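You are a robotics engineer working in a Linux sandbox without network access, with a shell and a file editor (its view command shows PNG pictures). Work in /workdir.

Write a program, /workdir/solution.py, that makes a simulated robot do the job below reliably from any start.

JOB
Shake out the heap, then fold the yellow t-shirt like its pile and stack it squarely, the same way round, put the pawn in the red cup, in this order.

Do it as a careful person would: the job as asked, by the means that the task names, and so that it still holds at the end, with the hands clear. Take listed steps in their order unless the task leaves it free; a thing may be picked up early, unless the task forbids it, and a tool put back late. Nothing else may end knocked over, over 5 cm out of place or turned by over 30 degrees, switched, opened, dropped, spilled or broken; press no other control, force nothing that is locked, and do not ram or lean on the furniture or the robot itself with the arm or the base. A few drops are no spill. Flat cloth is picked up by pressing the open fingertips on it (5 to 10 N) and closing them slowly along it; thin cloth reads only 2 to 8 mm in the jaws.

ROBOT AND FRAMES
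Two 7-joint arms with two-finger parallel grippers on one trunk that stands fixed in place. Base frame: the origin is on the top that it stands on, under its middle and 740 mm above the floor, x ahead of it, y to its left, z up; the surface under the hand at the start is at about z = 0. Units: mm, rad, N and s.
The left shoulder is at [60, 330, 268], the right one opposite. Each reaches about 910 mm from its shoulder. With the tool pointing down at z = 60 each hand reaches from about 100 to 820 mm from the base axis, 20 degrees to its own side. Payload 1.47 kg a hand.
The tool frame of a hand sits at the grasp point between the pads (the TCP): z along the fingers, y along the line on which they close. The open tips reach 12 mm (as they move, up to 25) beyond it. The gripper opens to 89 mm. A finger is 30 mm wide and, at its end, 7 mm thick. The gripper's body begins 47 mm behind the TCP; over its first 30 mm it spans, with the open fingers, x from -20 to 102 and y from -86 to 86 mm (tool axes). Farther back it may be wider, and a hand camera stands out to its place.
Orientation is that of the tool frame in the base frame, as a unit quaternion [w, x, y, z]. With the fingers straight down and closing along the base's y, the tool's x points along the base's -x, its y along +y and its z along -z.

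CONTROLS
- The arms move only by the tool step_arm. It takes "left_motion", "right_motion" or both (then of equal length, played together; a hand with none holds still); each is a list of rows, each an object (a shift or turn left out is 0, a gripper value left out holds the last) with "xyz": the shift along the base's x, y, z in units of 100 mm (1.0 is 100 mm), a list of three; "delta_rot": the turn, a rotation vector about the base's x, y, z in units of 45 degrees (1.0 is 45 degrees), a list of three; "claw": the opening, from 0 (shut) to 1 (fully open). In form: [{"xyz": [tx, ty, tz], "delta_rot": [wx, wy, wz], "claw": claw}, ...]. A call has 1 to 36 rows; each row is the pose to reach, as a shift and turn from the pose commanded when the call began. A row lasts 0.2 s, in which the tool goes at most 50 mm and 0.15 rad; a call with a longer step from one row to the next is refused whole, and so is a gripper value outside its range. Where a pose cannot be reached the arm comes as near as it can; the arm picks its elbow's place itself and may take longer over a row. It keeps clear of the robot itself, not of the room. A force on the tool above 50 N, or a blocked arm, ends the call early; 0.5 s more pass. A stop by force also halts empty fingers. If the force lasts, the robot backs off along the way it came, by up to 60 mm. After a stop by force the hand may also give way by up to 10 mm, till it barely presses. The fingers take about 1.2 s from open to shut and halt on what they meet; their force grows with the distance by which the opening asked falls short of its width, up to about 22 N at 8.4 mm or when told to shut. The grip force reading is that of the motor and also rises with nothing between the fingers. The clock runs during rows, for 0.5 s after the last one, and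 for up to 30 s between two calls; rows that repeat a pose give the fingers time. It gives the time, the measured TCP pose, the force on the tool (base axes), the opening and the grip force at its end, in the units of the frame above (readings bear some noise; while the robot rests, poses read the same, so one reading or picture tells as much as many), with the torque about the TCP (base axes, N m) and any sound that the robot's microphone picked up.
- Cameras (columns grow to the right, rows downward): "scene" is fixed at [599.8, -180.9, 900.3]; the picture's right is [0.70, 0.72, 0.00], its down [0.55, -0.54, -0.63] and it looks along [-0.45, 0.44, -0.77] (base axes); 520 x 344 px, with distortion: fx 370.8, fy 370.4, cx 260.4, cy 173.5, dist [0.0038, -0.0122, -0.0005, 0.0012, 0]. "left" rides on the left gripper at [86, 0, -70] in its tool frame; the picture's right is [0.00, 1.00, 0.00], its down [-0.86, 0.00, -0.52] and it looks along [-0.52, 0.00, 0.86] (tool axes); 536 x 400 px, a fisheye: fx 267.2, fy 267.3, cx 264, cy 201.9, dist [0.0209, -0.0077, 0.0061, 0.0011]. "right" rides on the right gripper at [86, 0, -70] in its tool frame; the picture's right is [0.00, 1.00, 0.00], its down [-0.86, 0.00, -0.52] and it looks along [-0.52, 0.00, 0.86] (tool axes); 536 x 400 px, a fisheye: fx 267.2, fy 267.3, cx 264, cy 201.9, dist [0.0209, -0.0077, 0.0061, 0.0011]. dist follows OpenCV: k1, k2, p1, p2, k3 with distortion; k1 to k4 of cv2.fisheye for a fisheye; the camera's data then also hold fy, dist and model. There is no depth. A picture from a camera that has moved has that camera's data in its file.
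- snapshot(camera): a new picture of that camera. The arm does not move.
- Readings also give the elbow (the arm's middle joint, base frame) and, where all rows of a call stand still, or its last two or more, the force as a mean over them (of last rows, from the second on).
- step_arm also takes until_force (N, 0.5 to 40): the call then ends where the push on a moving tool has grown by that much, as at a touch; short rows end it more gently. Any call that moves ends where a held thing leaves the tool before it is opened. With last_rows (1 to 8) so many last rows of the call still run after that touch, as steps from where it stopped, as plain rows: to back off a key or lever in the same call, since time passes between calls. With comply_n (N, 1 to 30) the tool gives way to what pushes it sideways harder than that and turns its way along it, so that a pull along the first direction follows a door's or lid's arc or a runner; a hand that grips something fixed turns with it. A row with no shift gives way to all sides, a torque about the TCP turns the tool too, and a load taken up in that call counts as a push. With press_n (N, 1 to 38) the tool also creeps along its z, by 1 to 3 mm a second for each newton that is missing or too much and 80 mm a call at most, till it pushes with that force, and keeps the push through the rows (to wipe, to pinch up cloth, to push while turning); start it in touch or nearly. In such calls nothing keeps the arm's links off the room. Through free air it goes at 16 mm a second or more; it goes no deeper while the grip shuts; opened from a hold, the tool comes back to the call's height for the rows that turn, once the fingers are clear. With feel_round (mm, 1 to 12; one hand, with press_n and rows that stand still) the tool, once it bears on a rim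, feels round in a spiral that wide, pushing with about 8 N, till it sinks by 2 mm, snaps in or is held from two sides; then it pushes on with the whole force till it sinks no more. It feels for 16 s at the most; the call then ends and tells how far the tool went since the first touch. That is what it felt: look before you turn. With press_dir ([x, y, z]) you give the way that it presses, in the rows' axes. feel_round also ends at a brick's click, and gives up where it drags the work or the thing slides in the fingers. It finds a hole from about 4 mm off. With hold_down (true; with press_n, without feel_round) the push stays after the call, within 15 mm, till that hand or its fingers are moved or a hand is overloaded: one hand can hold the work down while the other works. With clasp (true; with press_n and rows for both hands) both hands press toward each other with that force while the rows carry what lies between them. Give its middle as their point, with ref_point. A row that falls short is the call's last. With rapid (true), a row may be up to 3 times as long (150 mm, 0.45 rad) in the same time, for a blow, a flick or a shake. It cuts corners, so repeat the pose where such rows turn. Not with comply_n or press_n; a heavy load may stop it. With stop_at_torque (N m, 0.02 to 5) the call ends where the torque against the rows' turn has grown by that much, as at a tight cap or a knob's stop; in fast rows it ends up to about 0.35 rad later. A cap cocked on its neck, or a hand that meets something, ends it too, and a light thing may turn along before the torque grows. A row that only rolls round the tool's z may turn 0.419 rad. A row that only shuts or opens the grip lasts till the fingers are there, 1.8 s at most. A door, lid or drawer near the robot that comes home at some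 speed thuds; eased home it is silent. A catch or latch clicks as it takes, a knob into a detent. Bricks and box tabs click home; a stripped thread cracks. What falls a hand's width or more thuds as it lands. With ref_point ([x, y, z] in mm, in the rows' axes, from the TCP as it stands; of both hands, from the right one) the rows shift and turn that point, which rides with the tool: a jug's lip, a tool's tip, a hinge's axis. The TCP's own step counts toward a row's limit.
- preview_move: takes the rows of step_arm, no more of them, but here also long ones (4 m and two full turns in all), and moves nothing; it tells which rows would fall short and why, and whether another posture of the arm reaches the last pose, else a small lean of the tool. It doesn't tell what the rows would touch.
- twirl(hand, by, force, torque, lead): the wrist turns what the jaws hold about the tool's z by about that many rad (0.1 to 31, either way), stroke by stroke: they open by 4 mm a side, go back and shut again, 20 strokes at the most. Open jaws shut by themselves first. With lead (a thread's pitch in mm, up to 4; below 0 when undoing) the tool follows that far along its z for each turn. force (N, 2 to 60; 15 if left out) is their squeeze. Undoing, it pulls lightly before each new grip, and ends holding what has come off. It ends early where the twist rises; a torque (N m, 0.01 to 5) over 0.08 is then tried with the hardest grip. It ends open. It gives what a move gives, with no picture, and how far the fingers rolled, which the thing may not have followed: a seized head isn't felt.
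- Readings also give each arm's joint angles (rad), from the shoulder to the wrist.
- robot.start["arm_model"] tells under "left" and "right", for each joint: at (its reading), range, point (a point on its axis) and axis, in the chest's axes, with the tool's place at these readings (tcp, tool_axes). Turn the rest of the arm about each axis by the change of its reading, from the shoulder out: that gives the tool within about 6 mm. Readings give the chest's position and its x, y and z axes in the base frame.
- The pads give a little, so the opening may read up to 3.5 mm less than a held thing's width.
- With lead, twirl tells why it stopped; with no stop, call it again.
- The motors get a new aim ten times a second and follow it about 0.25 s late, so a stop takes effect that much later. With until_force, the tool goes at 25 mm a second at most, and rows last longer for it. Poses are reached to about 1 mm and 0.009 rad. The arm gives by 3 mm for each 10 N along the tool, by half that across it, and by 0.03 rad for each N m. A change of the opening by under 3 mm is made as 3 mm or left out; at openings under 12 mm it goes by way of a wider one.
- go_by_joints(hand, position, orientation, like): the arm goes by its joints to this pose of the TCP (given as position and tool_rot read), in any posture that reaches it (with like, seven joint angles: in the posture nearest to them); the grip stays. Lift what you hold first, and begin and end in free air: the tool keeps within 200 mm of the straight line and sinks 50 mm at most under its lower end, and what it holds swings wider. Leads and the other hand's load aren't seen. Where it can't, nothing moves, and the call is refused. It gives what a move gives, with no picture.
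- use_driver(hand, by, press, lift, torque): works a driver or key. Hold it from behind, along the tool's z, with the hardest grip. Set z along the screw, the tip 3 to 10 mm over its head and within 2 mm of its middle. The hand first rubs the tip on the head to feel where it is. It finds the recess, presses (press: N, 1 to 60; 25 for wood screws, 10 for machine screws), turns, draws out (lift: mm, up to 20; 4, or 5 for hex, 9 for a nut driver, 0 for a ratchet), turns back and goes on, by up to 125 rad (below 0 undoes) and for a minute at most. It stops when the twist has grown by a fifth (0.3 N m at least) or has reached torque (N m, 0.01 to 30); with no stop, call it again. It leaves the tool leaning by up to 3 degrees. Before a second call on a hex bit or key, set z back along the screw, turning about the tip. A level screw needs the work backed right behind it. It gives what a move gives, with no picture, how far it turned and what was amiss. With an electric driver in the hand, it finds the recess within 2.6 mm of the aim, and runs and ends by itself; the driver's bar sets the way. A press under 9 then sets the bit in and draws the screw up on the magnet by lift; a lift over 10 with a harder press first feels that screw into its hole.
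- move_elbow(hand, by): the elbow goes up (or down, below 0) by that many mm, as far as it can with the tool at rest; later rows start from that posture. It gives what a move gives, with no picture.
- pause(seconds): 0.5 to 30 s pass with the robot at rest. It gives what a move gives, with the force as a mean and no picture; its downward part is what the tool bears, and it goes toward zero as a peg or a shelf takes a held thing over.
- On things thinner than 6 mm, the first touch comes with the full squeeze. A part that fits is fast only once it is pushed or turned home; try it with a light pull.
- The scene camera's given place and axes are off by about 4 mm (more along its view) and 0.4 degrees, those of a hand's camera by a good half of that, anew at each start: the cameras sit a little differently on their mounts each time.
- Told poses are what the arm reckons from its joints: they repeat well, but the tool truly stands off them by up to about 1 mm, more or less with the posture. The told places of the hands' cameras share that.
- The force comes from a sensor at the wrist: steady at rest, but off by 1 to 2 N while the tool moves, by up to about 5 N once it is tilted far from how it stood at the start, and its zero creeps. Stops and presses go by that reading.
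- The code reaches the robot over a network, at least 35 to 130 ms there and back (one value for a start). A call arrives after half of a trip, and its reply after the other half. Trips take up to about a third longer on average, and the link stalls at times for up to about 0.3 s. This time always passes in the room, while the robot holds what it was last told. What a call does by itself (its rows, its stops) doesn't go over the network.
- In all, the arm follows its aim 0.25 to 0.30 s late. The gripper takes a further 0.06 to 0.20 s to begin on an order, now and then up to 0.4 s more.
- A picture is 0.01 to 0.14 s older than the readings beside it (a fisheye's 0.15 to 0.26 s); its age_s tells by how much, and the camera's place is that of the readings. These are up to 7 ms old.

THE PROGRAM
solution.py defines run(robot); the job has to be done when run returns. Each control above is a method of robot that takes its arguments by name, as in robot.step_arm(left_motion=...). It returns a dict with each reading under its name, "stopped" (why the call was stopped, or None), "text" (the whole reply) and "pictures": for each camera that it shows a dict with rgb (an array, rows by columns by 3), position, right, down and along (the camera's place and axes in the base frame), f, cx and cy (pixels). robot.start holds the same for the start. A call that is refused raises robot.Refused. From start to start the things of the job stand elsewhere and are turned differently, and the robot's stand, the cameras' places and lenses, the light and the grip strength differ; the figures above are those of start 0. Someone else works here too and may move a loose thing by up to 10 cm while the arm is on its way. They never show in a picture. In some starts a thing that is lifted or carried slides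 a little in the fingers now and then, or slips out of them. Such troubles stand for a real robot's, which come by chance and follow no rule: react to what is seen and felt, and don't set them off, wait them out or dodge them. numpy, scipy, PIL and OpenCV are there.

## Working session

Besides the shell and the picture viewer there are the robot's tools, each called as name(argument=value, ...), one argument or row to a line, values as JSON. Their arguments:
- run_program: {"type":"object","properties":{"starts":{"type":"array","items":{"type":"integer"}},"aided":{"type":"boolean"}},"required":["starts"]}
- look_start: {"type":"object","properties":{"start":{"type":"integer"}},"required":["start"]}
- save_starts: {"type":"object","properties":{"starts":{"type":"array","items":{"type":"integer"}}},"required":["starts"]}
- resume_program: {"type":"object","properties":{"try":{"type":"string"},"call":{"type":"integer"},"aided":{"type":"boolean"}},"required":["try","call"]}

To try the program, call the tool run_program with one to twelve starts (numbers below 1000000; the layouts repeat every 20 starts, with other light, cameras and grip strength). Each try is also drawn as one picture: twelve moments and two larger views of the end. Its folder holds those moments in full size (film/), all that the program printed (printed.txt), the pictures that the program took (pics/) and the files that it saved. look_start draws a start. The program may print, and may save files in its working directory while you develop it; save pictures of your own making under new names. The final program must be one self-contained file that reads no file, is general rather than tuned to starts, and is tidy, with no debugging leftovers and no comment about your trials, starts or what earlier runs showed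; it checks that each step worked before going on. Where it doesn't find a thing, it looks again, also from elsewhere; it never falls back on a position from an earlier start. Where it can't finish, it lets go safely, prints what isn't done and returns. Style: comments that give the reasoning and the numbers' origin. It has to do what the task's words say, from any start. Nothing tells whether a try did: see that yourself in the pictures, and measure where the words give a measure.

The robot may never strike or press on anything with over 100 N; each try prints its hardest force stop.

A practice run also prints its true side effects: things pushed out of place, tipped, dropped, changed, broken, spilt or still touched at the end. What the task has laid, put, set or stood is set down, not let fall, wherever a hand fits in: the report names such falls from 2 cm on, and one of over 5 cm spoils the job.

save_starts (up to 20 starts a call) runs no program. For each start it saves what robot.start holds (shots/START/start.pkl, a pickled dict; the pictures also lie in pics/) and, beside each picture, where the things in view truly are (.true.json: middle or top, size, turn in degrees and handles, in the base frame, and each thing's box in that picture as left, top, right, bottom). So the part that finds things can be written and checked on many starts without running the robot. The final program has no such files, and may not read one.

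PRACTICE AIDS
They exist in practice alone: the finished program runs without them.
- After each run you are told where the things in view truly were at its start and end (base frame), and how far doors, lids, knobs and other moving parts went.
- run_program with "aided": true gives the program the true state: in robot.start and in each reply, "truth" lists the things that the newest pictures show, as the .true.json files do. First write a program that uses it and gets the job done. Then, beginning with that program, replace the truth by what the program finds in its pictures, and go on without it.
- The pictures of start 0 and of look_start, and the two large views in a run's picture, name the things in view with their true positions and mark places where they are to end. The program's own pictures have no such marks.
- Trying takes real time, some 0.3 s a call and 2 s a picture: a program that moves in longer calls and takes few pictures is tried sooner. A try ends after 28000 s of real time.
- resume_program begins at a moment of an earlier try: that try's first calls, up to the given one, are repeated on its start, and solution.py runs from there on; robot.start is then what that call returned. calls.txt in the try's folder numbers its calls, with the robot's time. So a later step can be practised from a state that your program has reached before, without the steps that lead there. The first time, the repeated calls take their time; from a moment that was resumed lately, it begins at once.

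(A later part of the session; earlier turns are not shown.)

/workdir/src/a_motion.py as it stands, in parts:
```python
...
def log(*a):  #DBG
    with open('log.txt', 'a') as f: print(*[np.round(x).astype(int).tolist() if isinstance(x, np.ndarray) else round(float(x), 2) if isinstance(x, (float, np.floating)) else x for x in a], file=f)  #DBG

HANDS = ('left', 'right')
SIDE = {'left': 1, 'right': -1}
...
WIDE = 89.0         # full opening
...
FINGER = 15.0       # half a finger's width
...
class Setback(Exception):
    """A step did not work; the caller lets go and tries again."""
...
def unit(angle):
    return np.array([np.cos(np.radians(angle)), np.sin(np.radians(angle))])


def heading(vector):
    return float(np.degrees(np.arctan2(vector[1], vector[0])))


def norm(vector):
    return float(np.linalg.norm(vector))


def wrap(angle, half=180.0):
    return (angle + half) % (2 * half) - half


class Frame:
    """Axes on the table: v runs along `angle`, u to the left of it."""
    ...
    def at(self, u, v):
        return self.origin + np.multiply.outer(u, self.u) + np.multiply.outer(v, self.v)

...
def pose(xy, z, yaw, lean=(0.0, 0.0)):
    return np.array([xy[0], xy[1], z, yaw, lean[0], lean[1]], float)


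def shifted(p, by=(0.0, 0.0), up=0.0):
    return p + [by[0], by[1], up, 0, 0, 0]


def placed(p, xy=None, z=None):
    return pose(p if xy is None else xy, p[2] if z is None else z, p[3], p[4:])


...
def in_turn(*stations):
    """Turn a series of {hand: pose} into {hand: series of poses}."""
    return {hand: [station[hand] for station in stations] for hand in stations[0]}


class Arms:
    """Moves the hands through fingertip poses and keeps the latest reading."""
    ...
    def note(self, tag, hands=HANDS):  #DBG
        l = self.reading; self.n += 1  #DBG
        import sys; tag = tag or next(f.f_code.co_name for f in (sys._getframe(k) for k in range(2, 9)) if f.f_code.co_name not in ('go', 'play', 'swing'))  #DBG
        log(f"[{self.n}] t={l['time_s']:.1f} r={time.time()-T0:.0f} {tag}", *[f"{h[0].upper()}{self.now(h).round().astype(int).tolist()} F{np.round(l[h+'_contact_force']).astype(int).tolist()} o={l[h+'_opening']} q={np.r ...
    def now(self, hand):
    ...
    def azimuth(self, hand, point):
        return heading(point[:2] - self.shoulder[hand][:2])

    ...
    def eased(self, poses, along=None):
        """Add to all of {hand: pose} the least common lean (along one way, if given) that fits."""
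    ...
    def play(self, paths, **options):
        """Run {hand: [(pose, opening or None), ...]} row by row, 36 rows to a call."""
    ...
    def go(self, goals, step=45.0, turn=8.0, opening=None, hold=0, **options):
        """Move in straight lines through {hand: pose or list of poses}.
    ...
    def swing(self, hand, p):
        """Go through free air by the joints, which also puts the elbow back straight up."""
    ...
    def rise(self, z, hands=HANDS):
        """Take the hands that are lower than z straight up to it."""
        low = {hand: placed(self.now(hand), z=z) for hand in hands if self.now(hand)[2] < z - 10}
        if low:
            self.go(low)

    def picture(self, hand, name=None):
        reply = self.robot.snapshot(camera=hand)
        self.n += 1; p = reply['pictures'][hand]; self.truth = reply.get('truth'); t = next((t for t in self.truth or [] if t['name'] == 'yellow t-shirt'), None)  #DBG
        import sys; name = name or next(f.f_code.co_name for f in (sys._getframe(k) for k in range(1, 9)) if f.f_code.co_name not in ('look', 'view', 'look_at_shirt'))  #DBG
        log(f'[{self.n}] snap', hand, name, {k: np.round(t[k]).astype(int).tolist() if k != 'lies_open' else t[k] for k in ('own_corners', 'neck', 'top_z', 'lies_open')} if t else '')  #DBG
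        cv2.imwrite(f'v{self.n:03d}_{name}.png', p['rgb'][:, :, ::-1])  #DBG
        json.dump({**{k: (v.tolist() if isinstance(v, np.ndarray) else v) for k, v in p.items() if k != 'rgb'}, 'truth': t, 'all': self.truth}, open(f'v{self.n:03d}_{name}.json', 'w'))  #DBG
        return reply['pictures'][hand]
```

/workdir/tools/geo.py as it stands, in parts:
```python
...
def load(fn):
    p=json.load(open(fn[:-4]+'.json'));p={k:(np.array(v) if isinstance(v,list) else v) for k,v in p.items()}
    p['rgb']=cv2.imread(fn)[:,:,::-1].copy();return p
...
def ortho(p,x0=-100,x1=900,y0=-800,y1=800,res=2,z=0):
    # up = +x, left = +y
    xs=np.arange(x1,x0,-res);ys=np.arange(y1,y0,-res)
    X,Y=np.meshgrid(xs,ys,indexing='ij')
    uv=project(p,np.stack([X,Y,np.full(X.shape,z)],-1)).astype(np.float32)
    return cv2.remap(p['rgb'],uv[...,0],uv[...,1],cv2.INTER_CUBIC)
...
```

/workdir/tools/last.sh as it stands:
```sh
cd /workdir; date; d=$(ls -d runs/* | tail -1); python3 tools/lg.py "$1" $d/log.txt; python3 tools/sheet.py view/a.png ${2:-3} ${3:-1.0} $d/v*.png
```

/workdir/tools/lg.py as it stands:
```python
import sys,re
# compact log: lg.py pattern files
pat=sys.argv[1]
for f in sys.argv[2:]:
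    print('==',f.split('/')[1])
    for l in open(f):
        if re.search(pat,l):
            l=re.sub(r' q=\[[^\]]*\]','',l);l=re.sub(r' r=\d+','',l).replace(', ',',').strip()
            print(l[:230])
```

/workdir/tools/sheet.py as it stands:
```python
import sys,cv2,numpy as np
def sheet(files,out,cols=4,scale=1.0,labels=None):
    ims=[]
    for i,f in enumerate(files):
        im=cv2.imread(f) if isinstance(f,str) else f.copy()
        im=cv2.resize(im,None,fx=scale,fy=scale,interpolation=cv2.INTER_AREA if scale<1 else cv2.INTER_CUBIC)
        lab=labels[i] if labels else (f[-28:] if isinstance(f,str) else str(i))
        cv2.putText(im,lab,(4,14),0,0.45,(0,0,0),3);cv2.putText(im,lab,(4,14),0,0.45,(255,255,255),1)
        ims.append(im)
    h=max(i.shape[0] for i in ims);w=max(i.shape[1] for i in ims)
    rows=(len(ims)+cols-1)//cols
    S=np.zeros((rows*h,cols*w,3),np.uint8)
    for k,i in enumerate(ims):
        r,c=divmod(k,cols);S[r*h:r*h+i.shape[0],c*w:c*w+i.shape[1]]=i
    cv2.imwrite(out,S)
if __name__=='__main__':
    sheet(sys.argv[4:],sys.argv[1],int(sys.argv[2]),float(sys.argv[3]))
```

View /workdir/view/a.png

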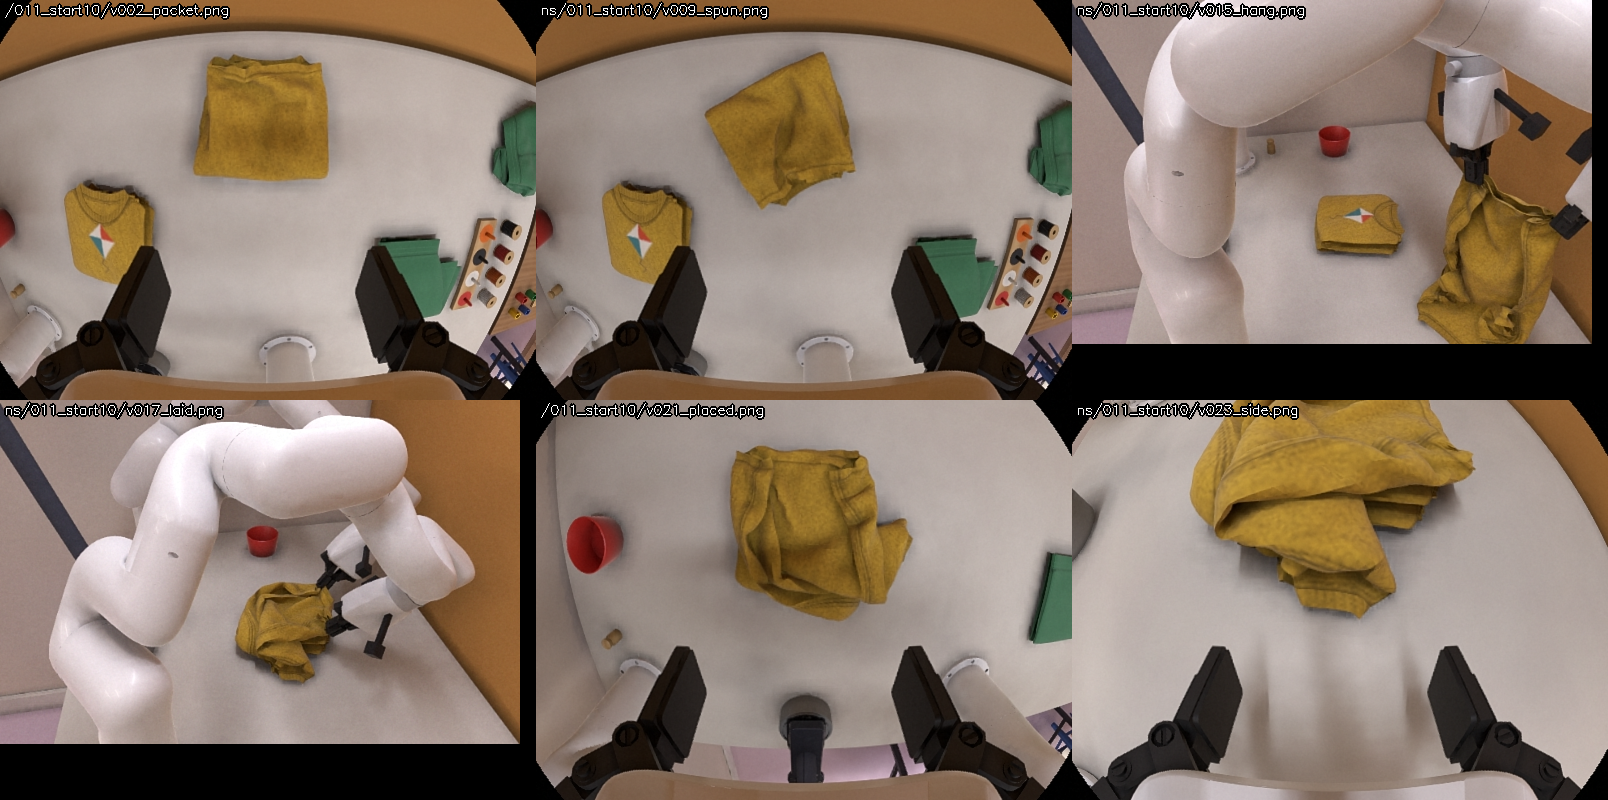

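```bash
cd /workdir; python3 tools/sheet.py view/a.png 4 0.85 shots/{0,18,19,9}/pics/000_{right,left}.png runs/013_start10/v*.png; python3 - <<'E'
import sys;sys.path.insert(0,'tools')
from geo import *;from sheet import sheet
import glob,json
ims=[]
for s in (0,3,9,13,19,10):
    p=load(f'shots/{s}/pics/000_right.png');T=[t for t in json.load(open(f'shots/{s}/pics/000_right.true.json'))['things'] if t['name'].startswith('folded yellow')]
    if not T: p=load(f'shots/{s}/pics/000_left.png');T=[t for t in json.load(open(f'shots/{s}/pics/000_left.true.json'))['things'] if t['name'].startswith('folded yellow')]
    t=max(T,key=lambda t:t['centre'][2]);c=t['centre']
    x0,x1,y0,y1=c[0]-150,c[0]+150,c[1]-150,c[1]+150
    im=ortho(p,x0,x1,y0,y1,0.7,41)[:,:,::-1].copy()
    a=np.radians(t['yaw']+90);v=np.array([np.cos(a),np.sin(a)]);u=np.array([-v[1],v[0]])
    P=np.array([c[:2]+u*i*90+v*j*99.5 for i,j in((1,1),(1,-1),(-1,-1),(-1,1))])
    cv2.polylines(im,[np.round(np.stack([(y1-P[:,1])/0.7,(x1-P[:,0])/0.7],1)).astype(np.int32)],True,(255,0,255))
    ims.append(im)
sheet(ims,'view/b.png',3,1.0,['']*6)
E
```

```text
(no output)
```

View /workdir/view/a.png

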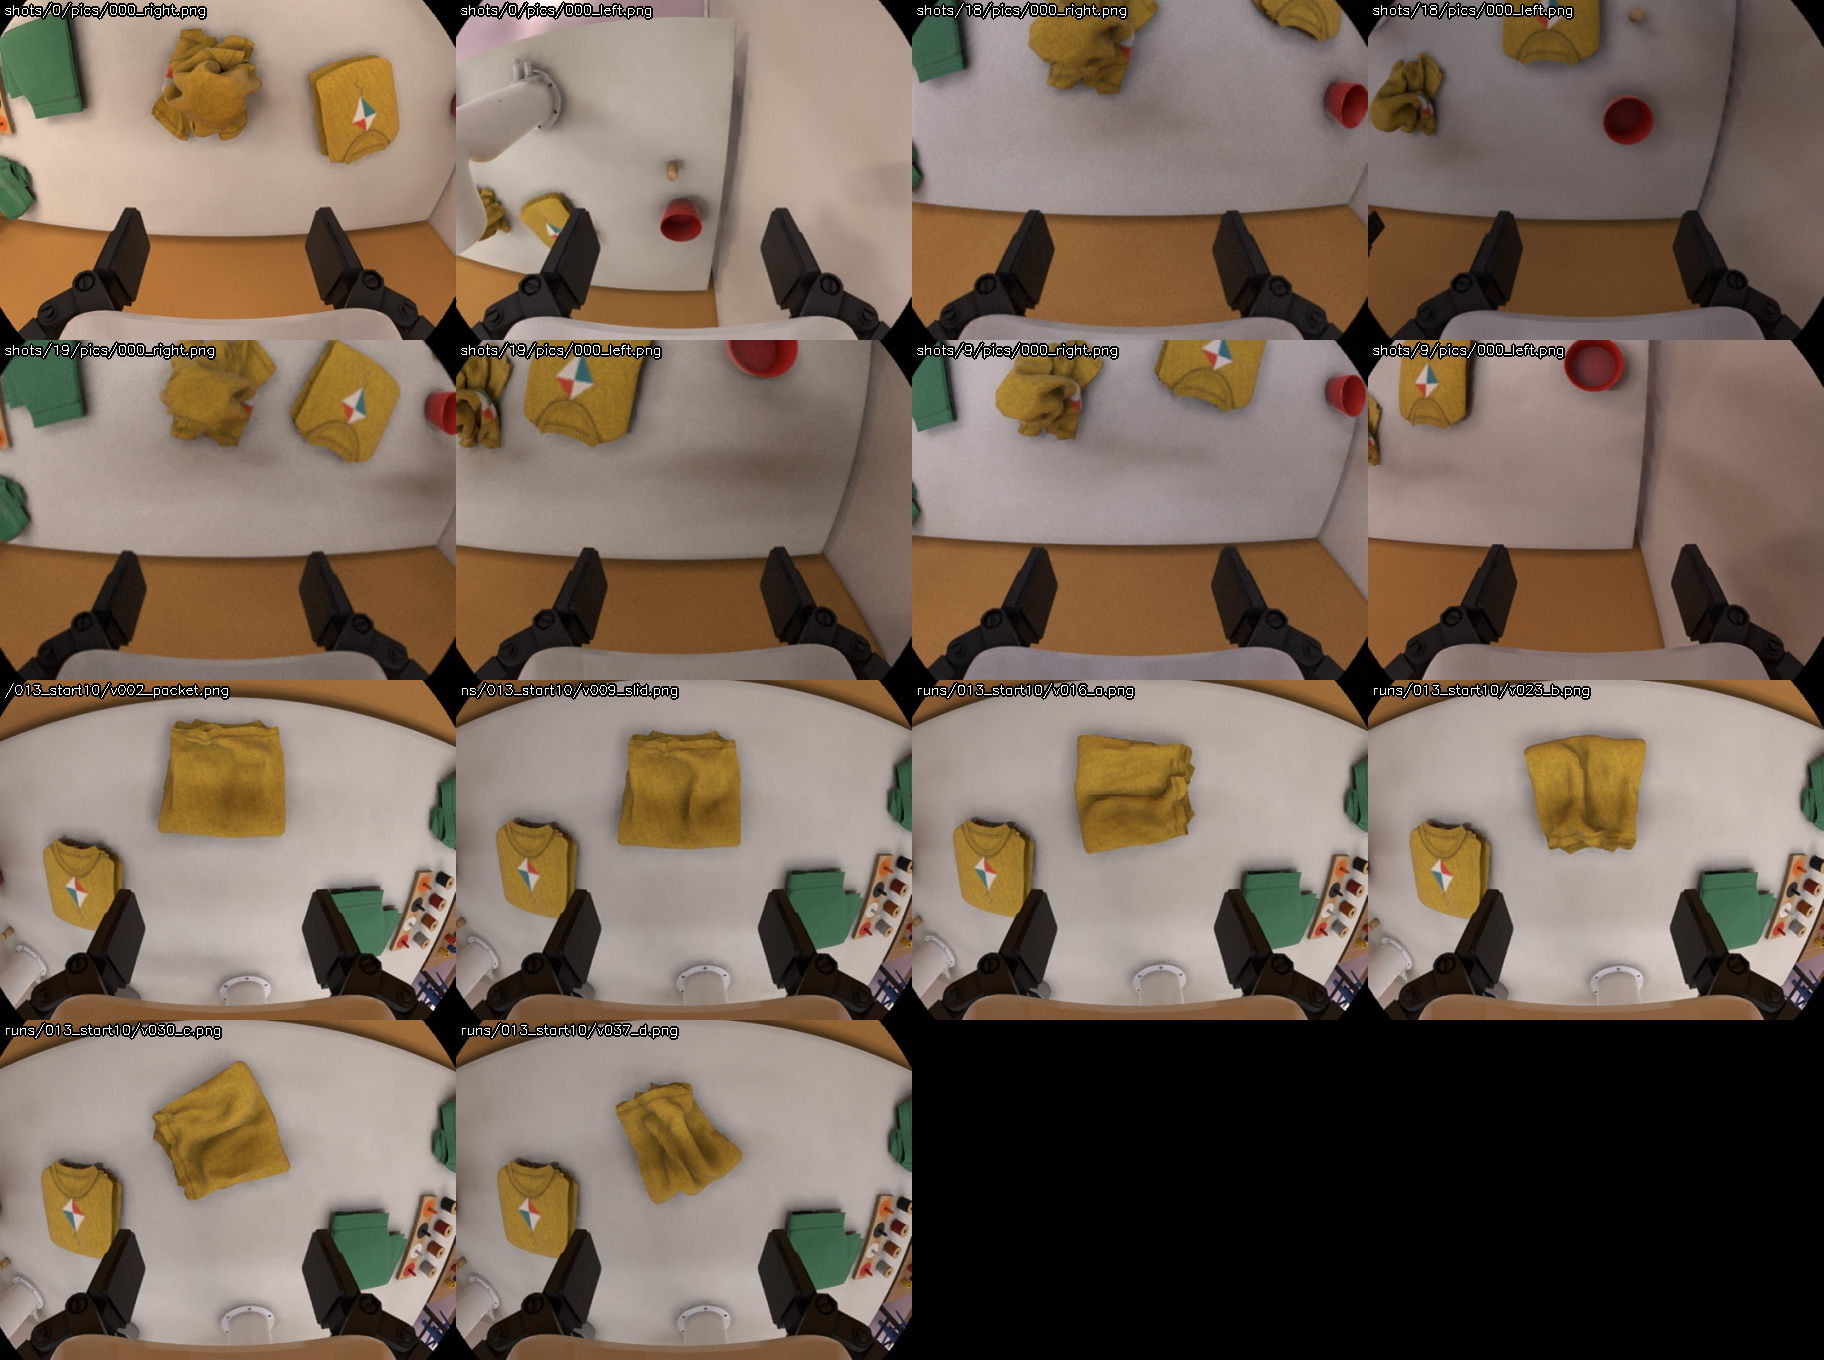

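View /workdir/view/b.png

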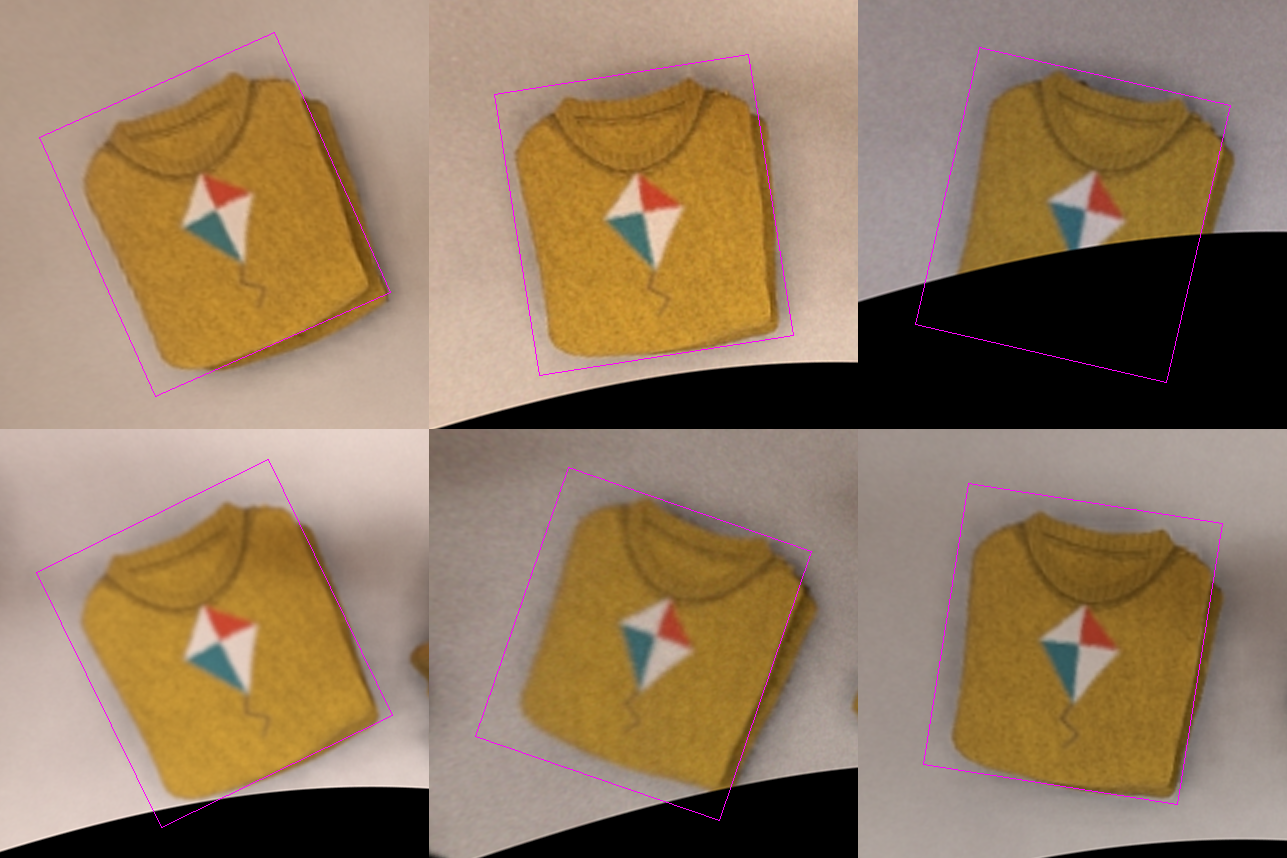

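```bash
cd /workdir; cat > src/b_vision.py <<'E'


# ---------------------------------------------------------------- seeing

CELL = 2.0
GRID = np.stack(np.meshgrid(np.arange(0, 850, CELL), np.arange(-850, 850, CELL), indexing='ij'), -1)
# The part of a hand camera's picture that its own open fingers and palm cover, in pixels.
BLIND = np.array([[0, 400], [0, 345], [85, 300], [135, 232], [170, 232], [192, 290], [178, 348],
                  [356, 348], [342, 290], [364, 232], [398, 232], [450, 300], [536, 345], [536, 400]])

# The shirt as measured lying flat: u across it, v from the hem to the neck.
HALF_WIDTH, ARMPIT, LENGTH = 143.0, 222.0, 380.0
BODY = np.array([[HALF_WIDTH, 0], [HALF_WIDTH, ARMPIT], [HALF_WIDTH, 325], [125, 343], [48, LENGTH], [0, 370]])
BODY = np.vstack([BODY, BODY[-2::-1] * [-1, 1]])
SLEEVES = np.array([[185, 215], [225, 290], [125, 345], [-125, 345], [-225, 290], [-185, 215]], float)
# Its kite print: from the teal quarter to the red one is 41 degrees right of the way to the collar.
KITE_SLANT = 41.0


def project(picture, points):
    """Pixels at which points show in a fisheye picture."""
    offset = np.asarray(points, float) - picture['position']
    x, y, z = offset @ picture['right'], offset @ picture['down'], offset @ picture['along']
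    radius = np.hypot(x, y) + 1e-9
    angle = np.arctan2(radius, z)
    bent = angle * np.polyval([*picture['dist'][3::-1], 1], angle ** 2)
    scale = np.where(angle < 1.3, bent, 9) / radius
    return np.stack([picture['f'] * x * scale + picture['cx'], picture['fy'] * y * scale + picture['cy']], -1)


def cells(points):
    return (np.asarray(points, float)[..., :2] - GRID[0, 0]) / CELL


def sample(field, points):
    return ndimage.map_coordinates(field, np.moveaxis(cells(points), -1, 0), order=1, mode='nearest')


def hull_region(points):
    mask = np.zeros(GRID.shape[:2], np.uint8)
    cv2.fillConvexPoly(mask, cv2.convexHull(np.round(cells(points)[:, ::-1]).astype(np.int32)), 1)
    return mask > 0


def near(point, radius):
    return np.linalg.norm(GRID - point[:2], axis=2) < radius


def morph(mask, operation, size):
    width = 2 * int(size / CELL / 2) + 1
    disc = cv2.getStructuringElement(cv2.MORPH_ELLIPSE, (width, width))
    return cv2.morphologyEx(mask.astype(np.uint8), operation, disc) > 0


def blobs(mask, least=0.0):
    """The connected parts of at least that many square mm, largest first."""
    labels, _ = ndimage.label(mask)
    areas = np.bincount(labels.ravel())[1:] * CELL ** 2
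    return [labels == index + 1 for index in np.argsort(-areas) if areas[index] >= least]


def area(mask):
    return mask.sum() * CELL ** 2


def outside_by(mask):
    """Distance from the mask's outline, negative within it."""
    return (ndimage.distance_transform_edt(~mask) - ndimage.distance_transform_edt(mask)) * CELL


def along_edges(corners, spacing=12.0):
    return np.vstack([np.linspace(a, b, max(2, int(norm(b - a) / spacing)), endpoint=False)
                      for a, b in zip(corners[:-1], corners[1:])])


class View:
    """A hand camera's picture, redrawn from straight above on the plane at height z."""

    def __init__(self, picture, z=4.0):
        self.picture, self.z, self.eye = picture, z, np.array(picture['position'], float)
        usable = np.zeros(picture['rgb'].shape[:2], np.uint8)
        cv2.circle(usable, (int(picture['cx']), int(picture['cy'])), 285, 1, -1)
        cv2.fillPoly(usable, [BLIND], 0)
        usable[:2] = usable[:, :2] = usable[:, -2:] = 0
        pixels = project(picture, np.dstack([GRID, np.full(GRID.shape[:2], z)])).astype(np.float32)
        self.seen = cv2.remap(usable, pixels, None, cv2.INTER_NEAREST) > 0
        smooth = cv2.GaussianBlur(picture['rgb'].astype(np.float32), (0, 0), 0.7)
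        rgb = cv2.remap(smooth, pixels, None, cv2.INTER_LINEAR) + 1
        # The pale table sets the white, which takes out the light and the camera's colour cast.
        around = rgb[self.seen & near(self.eye, 450)]
        table = around[(around[:, 2] > 0.55 * around[:, 0]) & (around[:, 0] > 0.7 * around[:, 1])
                       & (around.min(1) > 50)]
        self.rgb = rgb / np.median(table if len(table) else rgb.reshape(-1, 3), 0)
        r, g, b = np.moveaxis(self.rgb, 2, 0)
        # The cloth has g/r 0.8 and b/r 0.3; the limits lie halfway to the table and to red.
        self.yellow = self.seen & (b < 0.62 * r) & (g > 0.62 * r) & (g < r) & (r > 0.12)
        self.red = self.seen & (g < 0.55 * r) & (b < 0.6 * r) & (r > 0.2)
        self.teal = self.seen & (g > 1.3 * r) & (b > g) & (g > 0.15)
        self.pale = self.seen & (np.abs(g / r - 1) < 0.2) & (np.abs(b / r - 1) < 0.3) & (r > 0.3)

    def cast(self, points, z):
        """Where points at height z show in this view."""
        return self.eye[:2] + (points - self.eye[:2]) * (self.eye[2] - self.z) / (self.eye[2] - z)

    def kites(self):
        """A frame for each whole kite print: its middle, and the way to the collar."""
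        found = []
        for spot in blobs(self.teal, 120):
            teal = GRID[spot].mean(0)
            red = self.red & near(teal, 50)
            if area(spot) < 1200 and 100 < area(red) < 1000 and self.yellow[near(teal, 70)].mean() > 0.45:
                red = GRID[red].mean(0)
                found.append(Frame((teal + red) / 2, wrap(heading(red - teal) + KITE_SLANT)))
        return found


def fit_outline(mask, outline):
    """The frame that lays the outline's points best on the mask's edge, and their misses."""
    field, middle = outside_by(mask), GRID[mask].mean(0)

    def misses(guess):
        return sample(field, Frame(guess, guess[2]).at(*outline.T))

    guesses = [[*(middle - back * unit(angle)), angle] for angle in range(0, 360, 10) for back in (140, 165, 190)]
    guesses.sort(key=lambda guess: np.abs(misses(guess)).mean())
    fits = [optimize.least_squares(misses, guess, loss='soft_l1', f_scale=3, x_scale=[1, 1, 0.3])
            for guess in guesses[:8]]
    best = min(fits, key=lambda fit: fit.cost)
    return Frame(best.x, wrap(best.x[2])), np.abs(best.fun)


def box_around(mask, angle):
    """The frame of the smallest box round the mask, turned nearest to `angle`, and its size."""
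    points = GRID[mask]
    turn = cv2.minAreaRect(points.astype(np.float32))[2]
    frame = Frame((0, 0), angle + wrap(turn - angle, 45))
    low, high = frame.local(points).min(0), frame.local(points).max(0)
    return Frame(frame.at(*(low + high) / 2), frame.angle), high - low + CELL


def extent(frame, mask, u=None, v=None, band=10.0):
    """Where the mask begins and ends on the line at that u or at that v."""
    local = frame.local(GRID[mask])
    across = 0 if v is None else 1
    line = local[np.abs(local[:, across] - (u if v is None else v)) < band, 1 - across]
    if not len(line):
        raise Setback('the cloth is not where it was left')
    return line.min(), line.max()
E
cat > src/x1.py <<'E'

class Job:
    def __init__(self, robot):
        self.arms = Arms(robot)
    def pile_corners(self, margin):
        u, v = self.pile_size / 2 + margin
        return self.pile.at(np.array([-u, u, u, -u]), np.array([-v, -v, v, v]))
    def shirt_in(self, view):
        corners = self.pile_corners(16)
        pile = hull_region(np.vstack([corners, view.cast(corners, self.pile_top)]))
        cloth = morph(view.yellow & ~pile & (GRID[..., 0] < self.arms.wall - 6), cv2.MORPH_OPEN, 6)
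        return ndimage.binary_fill_holes(blobs(cloth)[0])
    def look(self, xy, z=390, plane=4.0, name=None):
        arms = self.arms
        arms.rise(110)
        park = pose([400, max(xy[1] + 400, 170)], 300, -30)
        if norm(arms.now('left')[:3] - park[:3]) > 60: arms.swing('left', park)
        arms.swing('right', pose([xy[0] - 55, xy[1]], z, 0, (14, 0)))
        if arms.opening['right'] < WIDE: arms.go({'right': arms.now('right')}, opening=WIDE)
        return View(arms.picture('right', name), plane)
    def pinch(self, targets, inward, opening=30.0, press=7.0, z=4.0):
        arms = self.arms
        starts = {h: placed(p, p[:2] - inward[h] * opening / 2, z + 0.8 * FINGER * np.sin(np.radians(norm(p[4:])))) for h, p in targets.items()}
        arms.go({h: [shifted(p, up=70), shifted(p, up=10), p] for h, p in starts.items()}, step=[45, 35, 10], opening=opening)
        paths = {}
        for h in targets:
            here = arms.now(h)
            paths[h] = [(shifted(here, inward[h] * (opening - gap) / 2), gap) for gap in (opening, *np.linspace(opening, 13, int(opening / 10))[1:], 0, 0)]
        arms.play(paths, press_n=press)
    def pair(self, frame, v, z, tilt=0.0, half=66.0, lean=V['lean']):
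        out = {}
        for h in HANDS:
            side = SIDE[h] * np.sign(frame.u[1])
            out[h] = pose(frame.at(side * half, v[h] if isinstance(v, dict) else v), z, wrap(frame.angle, 90) - 90, tilt * frame.v - side * lean * frame.u)
        return out
    def fold_up(self, strip):
        arms = self.arms
        mask = self.shirt_in(self.look(strip.at(0, 190), 330, 8, 'strip'))
        strip, size = box_around(mask, strip.angle); log('strip', strip.origin, strip.angle, size, [np.array(extent(strip, mask, v=v)) for v in range(-170, 171, 40)])
        ends = {h: extent(strip, mask, u=SIDE[h] * 66) for h in HANDS}; log(ends)
        grip = self.pair(strip, {h: ends[h][0] + 22 for h in HANDS}, 0)
        for h in HANDS[::-1]: arms.swing(h, placed(grip[h], z=110))
        self.pinch(grip, {h: strip.v for h in HANDS}, z=8)
        goal = np.mean([ends[h][1] for h in HANDS]) - V['short'] - 12
        start = {h: arms.now(h) for h in HANDS}; stations = []
        for t in np.radians([30, 60, 90, 120, 150, 180]):
            st = {}
            for h, p in start.items():
                r = (goal - strip.local(p)[1]) / 2
                st[h] = shifted(p, strip.v * r * (1 - np.cos(t)), 0.85 * r * np.sin(t) + 14 * t / np.pi)
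            stations.append(arms.eased(st, strip.v))
        arms.go(in_turn(*stations), step=35)
        here = {h: arms.now(h) for h in HANDS}
        arms.go({h: [p, shifted(p, strip.v * 20, 3), shifted(p, strip.v * 10, 60)] for h, p in here.items()}, step=[10, 12, 40], opening=30)
        return Frame(strip.at(0, 95), strip.angle)
    def packet(self, guess, name):
        mask = self.shirt_in(self.look(guess.origin, 280, 10, name))
        frame, size = box_around(mask, guess.angle); log('packet', frame.origin, frame.angle, size)
        return frame, size, mask
    def spin(self, frame, to, turn):
        arms = self.arms
        p = pose(frame.origin, 14, arms.azimuth('right', frame.origin) - turn / 2)
        p[3] = frame.angle + V['spinyaw'] + wrap(p[3] - frame.angle - V['spinyaw'], 90)
        arms.swing('right', placed(p, z=100))
        arms.go({'right': [placed(p, z=40), p]}, step=[40, 15], opening=V['spinop'])
        arms.play({'right': [(arms.now('right'), None)] * 4}, press_n=V['spinN'])
        p = arms.now('right'); way = np.r_[to - frame.origin, 0, turn, 0, 0]
        arms.play({'right': [(p + way * k, V['spinop'] + (WIDE - V['spinop']) * k) for k in np.linspace(0, 1, int(abs(turn) / 8) + 2)[1:]]}, press_n=V['spinN'])
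    def carry(self, frame, mask):
        arms = self.arms; pile = self.pile; o = V['op']; half = V['half']
        edge = {h: extent(frame, mask, u=SIDE[h] * half)[0] for h in HANDS}; log('edge', edge, extent(frame, mask, u=48))
        grip = self.pair(frame, {h: edge[h] + V['depth'] for h in HANDS}, 0, V['tilt'], half)
        for h in HANDS[::-1]: arms.swing(h, placed(grip[h], z=110))
        self.pinch(grip, {h: frame.v for h in HANDS}, o, V['press'], z=V['z'])
        v0 = np.mean(list(edge.values())) + V['depth']
        arms.go(in_turn(self.pair(frame, v0 + 25, 90, 10, half), self.pair(frame, v0 + 70, 190, 0, half + V['pull']), self.pair(frame, v0 + 70, 270, 0, half + V['pull'])), step=30)
        arms.picture('scene', 'hang')
        arms.go(in_turn(*[self.pair(pile, v, z, -V['lay'], half + V['pull']) for v, z in V['path']]), step=[35, 25, 25, 25, 15, 10])
        arms.picture('scene', 'laid')
        here = {h: arms.now(h) for h in HANDS}
        arms.go({h: [shifted(p, up=15 * np.sin(np.radians(V['lay']))), shifted(p, pile.v * 30, 22), shifted(p, pile.v * 30, 100)] for h, p in here.items()}, step=[10, 12, 40], opening=30)
        arms.swing('left', pose([520, 330], 330, -10))
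        arms.swing('right', pose(pile.origin - [55, 0], 280, 0, (14, 0))); arms.go({'right': arms.now('right')}, opening=WIDE)
        arms.picture('right', 'placed')
        arms.swing('right', pose(pile.at(-230, 60), 70, pile.angle + 70, 50 * unit(pile.angle + 70))); arms.picture('right', 'side')
def run(robot):
    job = Job(robot); job.arms.wall = 680; job.pile = Frame([350, 10], -9); job.pile_size = np.array([180., 199]); job.pile_top = 41
    log(V)
    if V['from'] == 'strip':
        frame, size, mask = job.packet(job.fold_up(Frame([257, -275], 0)), 'packet')
        job.spin(frame, np.array([530., -265]), -183 - frame.angle)
    frame, size, mask = job.packet(Frame([530, -265], 0), 'spun')
    job.carry(frame, mask)
E
cat > src/v1.py <<'E'
PATH=((-100,270),(-85,205),(-10,165),(45,115),(65,75),(72,58))
V={'from':'strip','lean':12,'short':14,'spinyaw':0,'spinop':70,'spinN':10,'op':50,'half':64,'depth':38,'tilt':10,'press':10,'z':10,'pull':3,'lay':40,'path':PATH}
E
cat src/a_motion.py src/b_vision.py src/v1.py src/x1.py > solution.py; python3 -c "import solution"
```

```text
(no output)
```

resume_program(
  try="008_start10",
  call=49,
  aided=true,
)

```text
start 10: the program ran to its end; ended at 182 s after 36 calls; force stops 0; side effects: none; picture: runs/014_start10/film.png
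truly, at the start (base frame, mm): yellow t-shirt middle [319.0, -237.0, 35.0], its own corners (two of the hem, then the upper outer ends) [[418.0, -219.0, 2.0], [331.0, -200.0, 2.0], [241.0, -174.0, 6.0], [357.0, -329.0, 1.0]], the middle of its top edge [223.0, -274.0, 8.0], 22% lying open; pawn middle [170.0, 366.0, 23.0], turned -97.0 degrees; red cup middle [354.0, 343.0, 29.0], turned -96.0 degrees; folded yellow t-shirt middle [350.0, 10.0, 30.0], turned -99.0 degrees; folded yellow t-shirt middle [342.0, 4.0, 10.0], turned -101.0 degrees
truly, at the end (base frame, mm): yellow t-shirt middle [355.0, 17.0, 54.0], its own corners (two of the hem, then the upper outer ends) [[378.0, -71.0, 50.0], [242.0, -58.0, 52.0], [295.0, -31.0, 49.0], [418.0, 53.0, 57.0]], the middle of its top edge [340.0, -76.0, 48.0], 32% lying open; pawn middle [170.0, 366.0, 23.0], turned -97.0 degrees; red cup middle [354.0, 343.0, 29.0], turned -96.0 degrees; folded yellow t-shirt middle [350.0, 10.0, 30.0], turned -99.0 degrees; folded yellow t-shirt middle [342.0, 4.0, 10.0], turned -101.0 degrees; folded green shorts middle [246.0, -587.0, 23.0], turned -89.0 degrees; folded green shorts middle [233.0, -597.0, 7.0], turned -91.0 degrees
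```

```bash
cd /workdir; bash tools/last.sh . 4 0.9
```

```text
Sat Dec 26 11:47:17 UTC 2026
== 014_start10
{'from': 'strip','lean': 12,'short': 14,'spinyaw': 0,'spinop': 70,'spinN': 10,'op': 50,'half': 64,'depth': 38,'tilt': 10,'press': 10,'z': 10,'pull': 3,'lay': 40,'path': ((-100,270),(-85,205),(-10,165),(45,115),(65,75),(72,58))}
[1] t=110.5 swing R[392,-275,330,0,14,0] F[0,0,0] o=88.4
[2] t=111.3 note R[392,-275,330,0,14,0] F[0,0,0] o=88.4
[3] snap right strip {'own_corners': [[277,-303,17],[280,-226,28],[533,-214,28],[488,-327,13]],'neck': [631,-282,2],'top_z': 47,'lies_open': 0.57}
strip [448,-271] 0.0 [204,382] [array([-79., 85.]),array([-93., 89.]),array([-99., 95.]),array([-101., 101.]),array([-101., 101.]),array([-97., 99.]),array([-91., 93.]),array([-89., 87.]),array([-89., 75.])]
{'left': (np.float64(-190.0),np.float64(178.0)),'right': (np.float64(-190.0),np.float64(188.0))}
[4] t=113.8 swing R[280,-337,109,-90,0,12] F[0,0,0] o=88.4
[5] t=116.3 swing L[280,-205,110,-90,0,-12] F[0,0,0] o=30.0
[6] t=119.0 note L[265,-206,11,-90,0,-12] F[0,0,0] o=30.0 R[265,-337,11,-90,0,12] F[0,0,0] o=30.4
[7] t=121.1 note L[281,-208,5,-90,0,-12] F[0,0,3] o=4.4 R[281,-336,7,-90,0,12] F[0,-1,6] o=2.0
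[8] t=125.5 note L[604,-207,17,-90,8,-12] F[0,0,0] o=4.0 R[604,-336,19,-90,8,12] F[0,0,1] o=2.0
[9] t=127.7 note L[614,-207,77,-90,8,-12] F[-1,0,-1] o=30.0 R[614,-336,79,-90,8,12] F[0,0,0] o=30.0
[10] t=129.3 note L[614,-207,109,-90,8,-12] F[0,0,0] o=30.0 R[614,-335,110,-90,8,12] F[0,0,0] o=30.0
[11] t=131.7 swing L[399,170,298,-30,0,0] F[0,0,0] o=30.0
[12] t=133.9 swing R[488,-270,280,0,14,0] F[0,0,0] o=30.0
[13] t=135.7 note R[488,-270,280,0,14,0] F[0,0,0] o=88.4
[14] snap right packet {'own_corners': [[611,-295,4],[617,-236,8],[529,-213,22],[485,-327,11]],'neck': [623,-281,2],'top_z': 41,'lies_open': 0.29}
packet [534,-275] 0.0 [208,194]
[15] t=138.1 swing R[534,-275,100,-82,0,0] F[0,0,0] o=88.4
[16] t=139.5 note R[534,-275,14,-82,0,0] F[0,0,0] o=69.6
[17] t=140.9 note R[534,-275,1,-82,0,0] F[-1,0,4] o=70.0
[18] t=145.8 note R[533,-267,-8,-216,0,0] F[0,1,8] o=83.2   NOTE right hand out of reach,approached as far as the arm can: row 17 (row 17: joint 7 at its end (1 is at the shoulder); short by 0.0 mm and 0.017 rad)
[19] t=147.1 note R[531,-268,106,-216,0,0] F[0,0,0] o=88.8
[20] t=151.0 swing R[475,-265,281,0,14,0] F[0,0,0] o=88.8
[21] snap right spun {'own_corners': [[461,-311,4],[503,-357,7],[577,-305,22],[521,-197,11]],'neck': [465,-331,2],'top_z': 41,'lies_open': 0.29}
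packet [531,-269] -39.81 [193,204]
edge {'left': np.float64(-100.25287675621996),'right': np.float64(-88.72955451499084)} (np.float64(-97.17999131473131),np.float64(97.43606616426469))
[22] t=153.9 swing R[451,-286,110,-130,15,3] F[0,0,0] o=88.8
[23] t=157.0 swing L[524,-180,110,-130,0,-16] F[0,0,-1] o=30.0
[24] t=158.6 note L[505,-165,13,-130,0,-15] F[0,0,0] o=50.0 R[431,-269,13,-130,15,3] F[0,0,0] o=50.0
[25] t=160.6 note L[525,-185,11,-130,1,-16] F[-2,2,8] o=7.6 R[455,-285,8,-130,16,3] F[-1,2,9] o=5.6
[26] t=162.6 note L[563,-212,134,-130,-4,-13] F[-2,-3,0] o=7.2 R[487,-322,163,-130,9,8] F[2,2,-2] o=4.8   NOTE left hand out of reach,approached as far as the arm can: row 6 (row 6: the arm is stretched; short by 29.0 mm and 0.052
[27] snap scene hang {'own_corners': [[483,-333,123],[472,-353,43],[549,-312,27],[555,-230,118]],'neck': [469,-347,87],'top_z': 184,'lies_open': 0.14}
[28] t=168.9 note L[433,66,57,-99,-42,-5] F[-1,-1,2] o=6.8 R[411,-67,57,-99,-37,18] F[0,1,1] o=4.8
[29] snap scene laid {'own_corners': [[375,-69,50],[242,-58,53],[295,-31,49],[415,55,51]],'neck': [339,-77,47],'top_z': 78,'lies_open': 0.29}
[30] t=170.8 note L[462,62,157,-99,-41,-5] F[0,0,0] o=29.6 R[441,-72,158,-99,-37,18] F[1,0,0] o=30.0
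[31] t=173.6 swing L[521,329,329,-10,0,0] F[0,0,0] o=29.6
[32] t=175.8 swing R[295,10,280,0,14,0] F[0,0,0] o=30.0
[33] t=177.4 note R[296,10,280,0,14,0] F[0,0,0] o=88.4
[34] snap right placed {'own_corners': [[378,-71,50],[242,-58,52],[295,-31,49],[418,53,57]],'neck': [340,-76,48],'top_z': 82,'lies_open': 0.32}
[35] t=181.8 swing R[373,-227,70,61,24,44] F[0,0,0] o=88.4
[36] snap right side {'own_corners': [[378,-71,50],[242,-58,52],[295,-31,49],[418,53,57]],'neck': [340,-76,48],'top_z': 82,'lies_open': 0.32}
```

View /workdir/view/a.png

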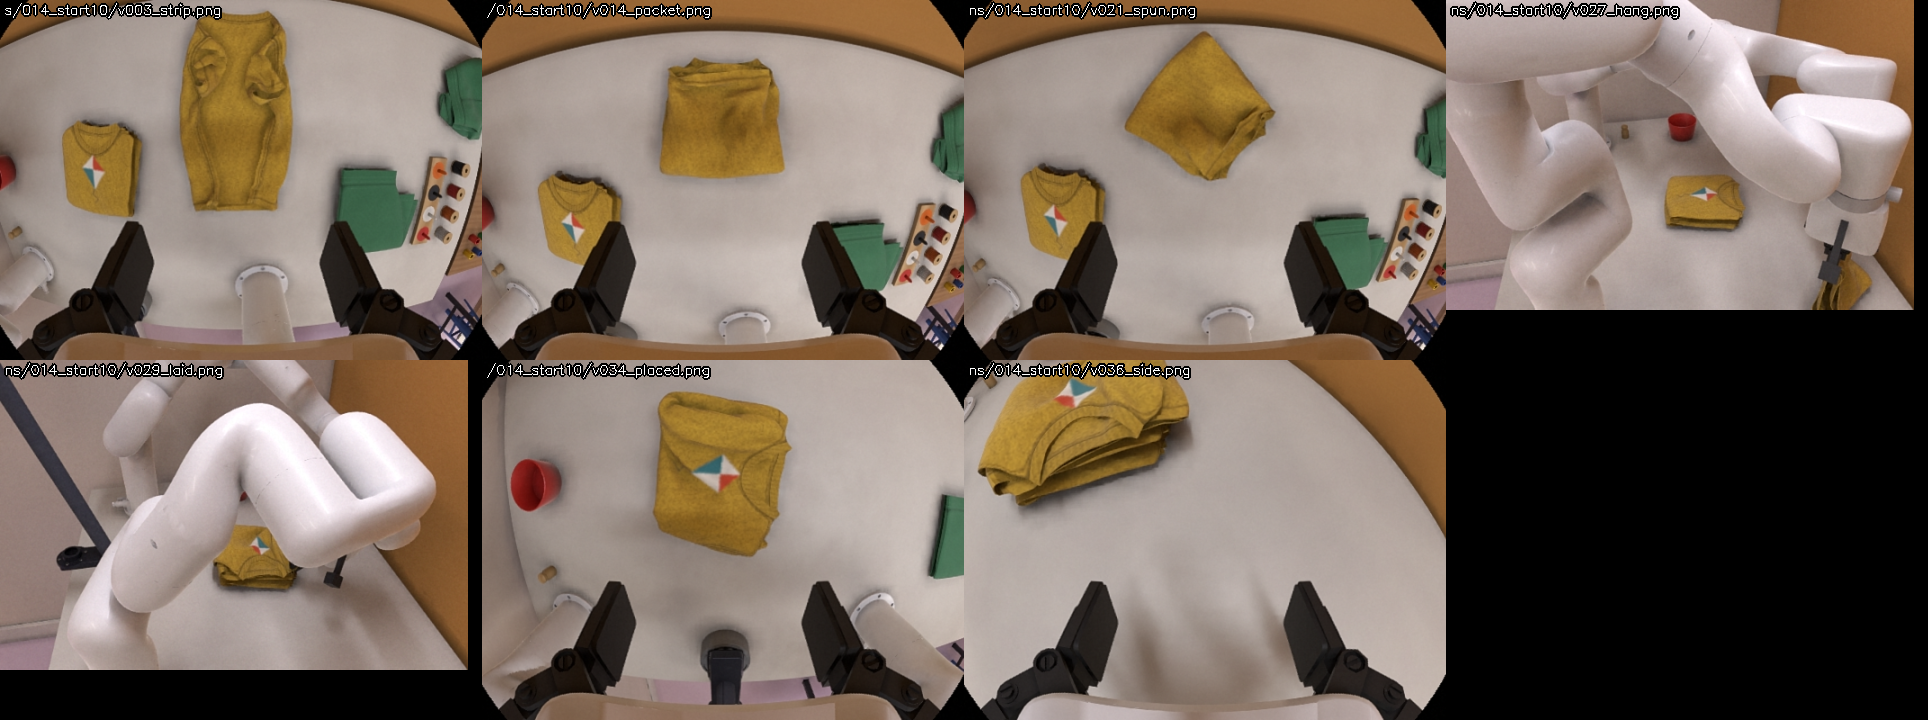

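```bash
cd /workdir; python3 - <<'E'
s=open('src/x1.py').read()
s=s.replace("        p[3] = frame.angle + V['spinyaw'] + wrap(p[3] - frame.angle - V['spinyaw'], 90)\n","")
s=s.replace("p = pose(frame.origin, 14, arms.azimuth('right', frame.origin) - turn / 2)","p = pose(frame.origin, 14, frame.angle + 90)")
s=s.replace("job.spin(frame, np.array([530., -265]), -183 - frame.angle)","job.spin(Frame(frame.at(0,-10),frame.angle), np.array([530., -255]), -183 - frame.angle)")
s=s.replace("arms.go(in_turn(self.pair(frame, v0 + 25, 90, 10, half), self.pair(frame, v0 + 70, 190, 0, half + V['pull']), self.pair(frame, v0 + 70, 270, 0, half + V['pull'])), step=30)","arms.go(in_turn(*[arms.eased(s, frame.v) for s in (self.pair(frame, v0 + 25, 90, 10, half), self.pair(frame, v0 + 60, 190, 0, half + V['pull']), self.pair(frame, v0 + 40, 270, 0, half + V['pull']))]), step=30)")
s=s.replace("arms.swing('right', pose(pile.at(-230, 60), 70, pile.angle + 70, 50 * unit(pile.angle + 70)))","arms.swing('right', pose(pile.at(-200, 20), 40, pile.angle + 90, 55 * unit(pile.angle + 90)))")
open('src/x1.py','w').write(s)
s=open('src/a_motion.py').read()
s=s.replace("not in ('go', 'play', 'swing'))","not in ('go', 'play', 'swing', 'note', '<genexpr>'))").replace("not in ('look', 'view', 'look_at_shirt'))","not in ('look', 'view', 'look_at_shirt', 'picture', '<genexpr>'))")
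open('src/a_motion.py','w').write(s)
E
cat src/a_motion.py src/b_vision.py src/v1.py src/x1.py > solution.py; python3 -c "import solution"
```

```text
(no output)
```

resume_program(
  try="008_start10",
  call=49,
  aided=true,
)

```text
start 10: the program ran to its end; ended at 180 s after 36 calls; force stops 0; side effects: none; picture: runs/015_start10/film.png
truly, at the start (base frame, mm): yellow t-shirt middle [319.0, -237.0, 35.0], its own corners (two of the hem, then the upper outer ends) [[418.0, -219.0, 2.0], [331.0, -200.0, 2.0], [241.0, -174.0, 6.0], [357.0, -329.0, 1.0]], the middle of its top edge [223.0, -274.0, 8.0], 22% lying open; pawn middle [170.0, 366.0, 23.0], turned -97.0 degrees; red cup middle [354.0, 343.0, 29.0], turned -96.0 degrees; folded yellow t-shirt middle [350.0, 10.0, 30.0], turned -99.0 degrees; folded yellow t-shirt middle [342.0, 4.0, 10.0], turned -101.0 degrees
truly, at the end (base frame, mm): yellow t-shirt middle [328.0, -40.0, 45.0], its own corners (two of the hem, then the upper outer ends) [[425.0, 38.0, 54.0], [424.0, -42.0, 58.0], [279.0, -105.0, 7.0], [360.0, -70.0, 41.0]], the middle of its top edge [322.0, -115.0, 2.0], 34% lying open; pawn middle [170.0, 366.0, 23.0], turned -97.0 degrees; red cup middle [354.0, 343.0, 29.0], turned -96.0 degrees; folded yellow t-shirt middle [342.0, 4.0, 10.0], turned -101.0 degrees; folded yellow t-shirt middle [350.0, 10.0, 30.0], turned -99.0 degrees
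```

```bash
cd /workdir; bash tools/last.sh '^\[(1[4-9]|2[0-9]|34)\]|packet|edge' 4 0.9
```

```text
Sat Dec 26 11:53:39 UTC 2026
== 015_start10
[14] snap right packet {'own_corners': [[608,-294,4],[603,-235,11],[528,-214,24],[486,-327,11]],'neck': [623,-281,2],'top_z': 39,'lies_open': 0.29}
packet [533,-273] 0.0 [212,196]
[15] t=138.7 swing R[524,-273,100,90,0,0] F[0,0,0] o=88.8
[16] t=140.1 spin R[522,-273,14,90,0,0] F[0,0,0] o=70.0
[17] t=141.4 spin R[523,-273,0,90,0,0] F[-1,0,4] o=70.0
[18] t=146.7 spin R[532,-255,-13,-93,0,0] F[0,0,7] o=91.6
[19] t=148.0 rise R[529,-255,105,-93,0,0] F[0,0,0] o=88.8
[20] t=150.4 swing R[476,-265,280,0,14,0] F[0,0,0] o=88.8
[21] snap right spun {'own_corners': [[445,-236,4],[452,-295,10],[526,-313,24],[564,-201,11]],'neck': [429,-251,2],'top_z': 38,'lies_open': 0.29}
packet [521,-253] 2.44 [203,195]
edge {'left': np.float64(-96.25331824653126),'right': np.float64(-82.94621217865439)} (np.float64(-96.33834768403653),np.float64(93.31980315354225))
[22] t=152.3 swing R[479,-319,110,-88,9,12] F[0,0,0] o=88.8
[23] t=154.1 swing L[460,-193,110,-87,11,-11] F[0,0,0] o=30.0
[24] t=155.7 pinch L[435,-193,13,-87,11,-12] F[0,0,0] o=50.0 R[453,-320,13,-88,9,12] F[0,0,0] o=50.0
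[25] t=157.7 pinch L[463,-198,6,-88,11,-12] F[-2,0,8] o=3.6 R[480,-317,7,-88,10,12] F[-1,0,6] o=6.4
[26] t=160.5 carry L[505,-184,263,-88,0,-12] F[-1,0,0] o=3.6 R[510,-321,267,-87,-1,12] F[0,0,0] o=6.0
[27] snap scene hang {'own_corners': [[488,-212,267],[505,-297,269],[504,-314,29],[509,-199,44]],'neck': [439,-246,2],'top_z': 287,'lies_open': 0.16}
[28] t=166.7 carry L[432,65,58,-99,-42,-5] F[-1,0,0] o=3.6 R[411,-67,58,-99,-38,18] F[0,0,1] o=5.6
[29] snap scene laid {'own_corners': [[422,39,71],[409,-44,64],[279,-105,7],[360,-70,41]],'neck': [322,-115,2],'top_z': 80,'lies_open': 0.31}
[34] snap right placed {'own_corners': [[425,38,54],[424,-42,58],[279,-105,7],[360,-70,41]],'neck': [322,-115,2],'top_z': 81,'lies_open': 0.34}
```

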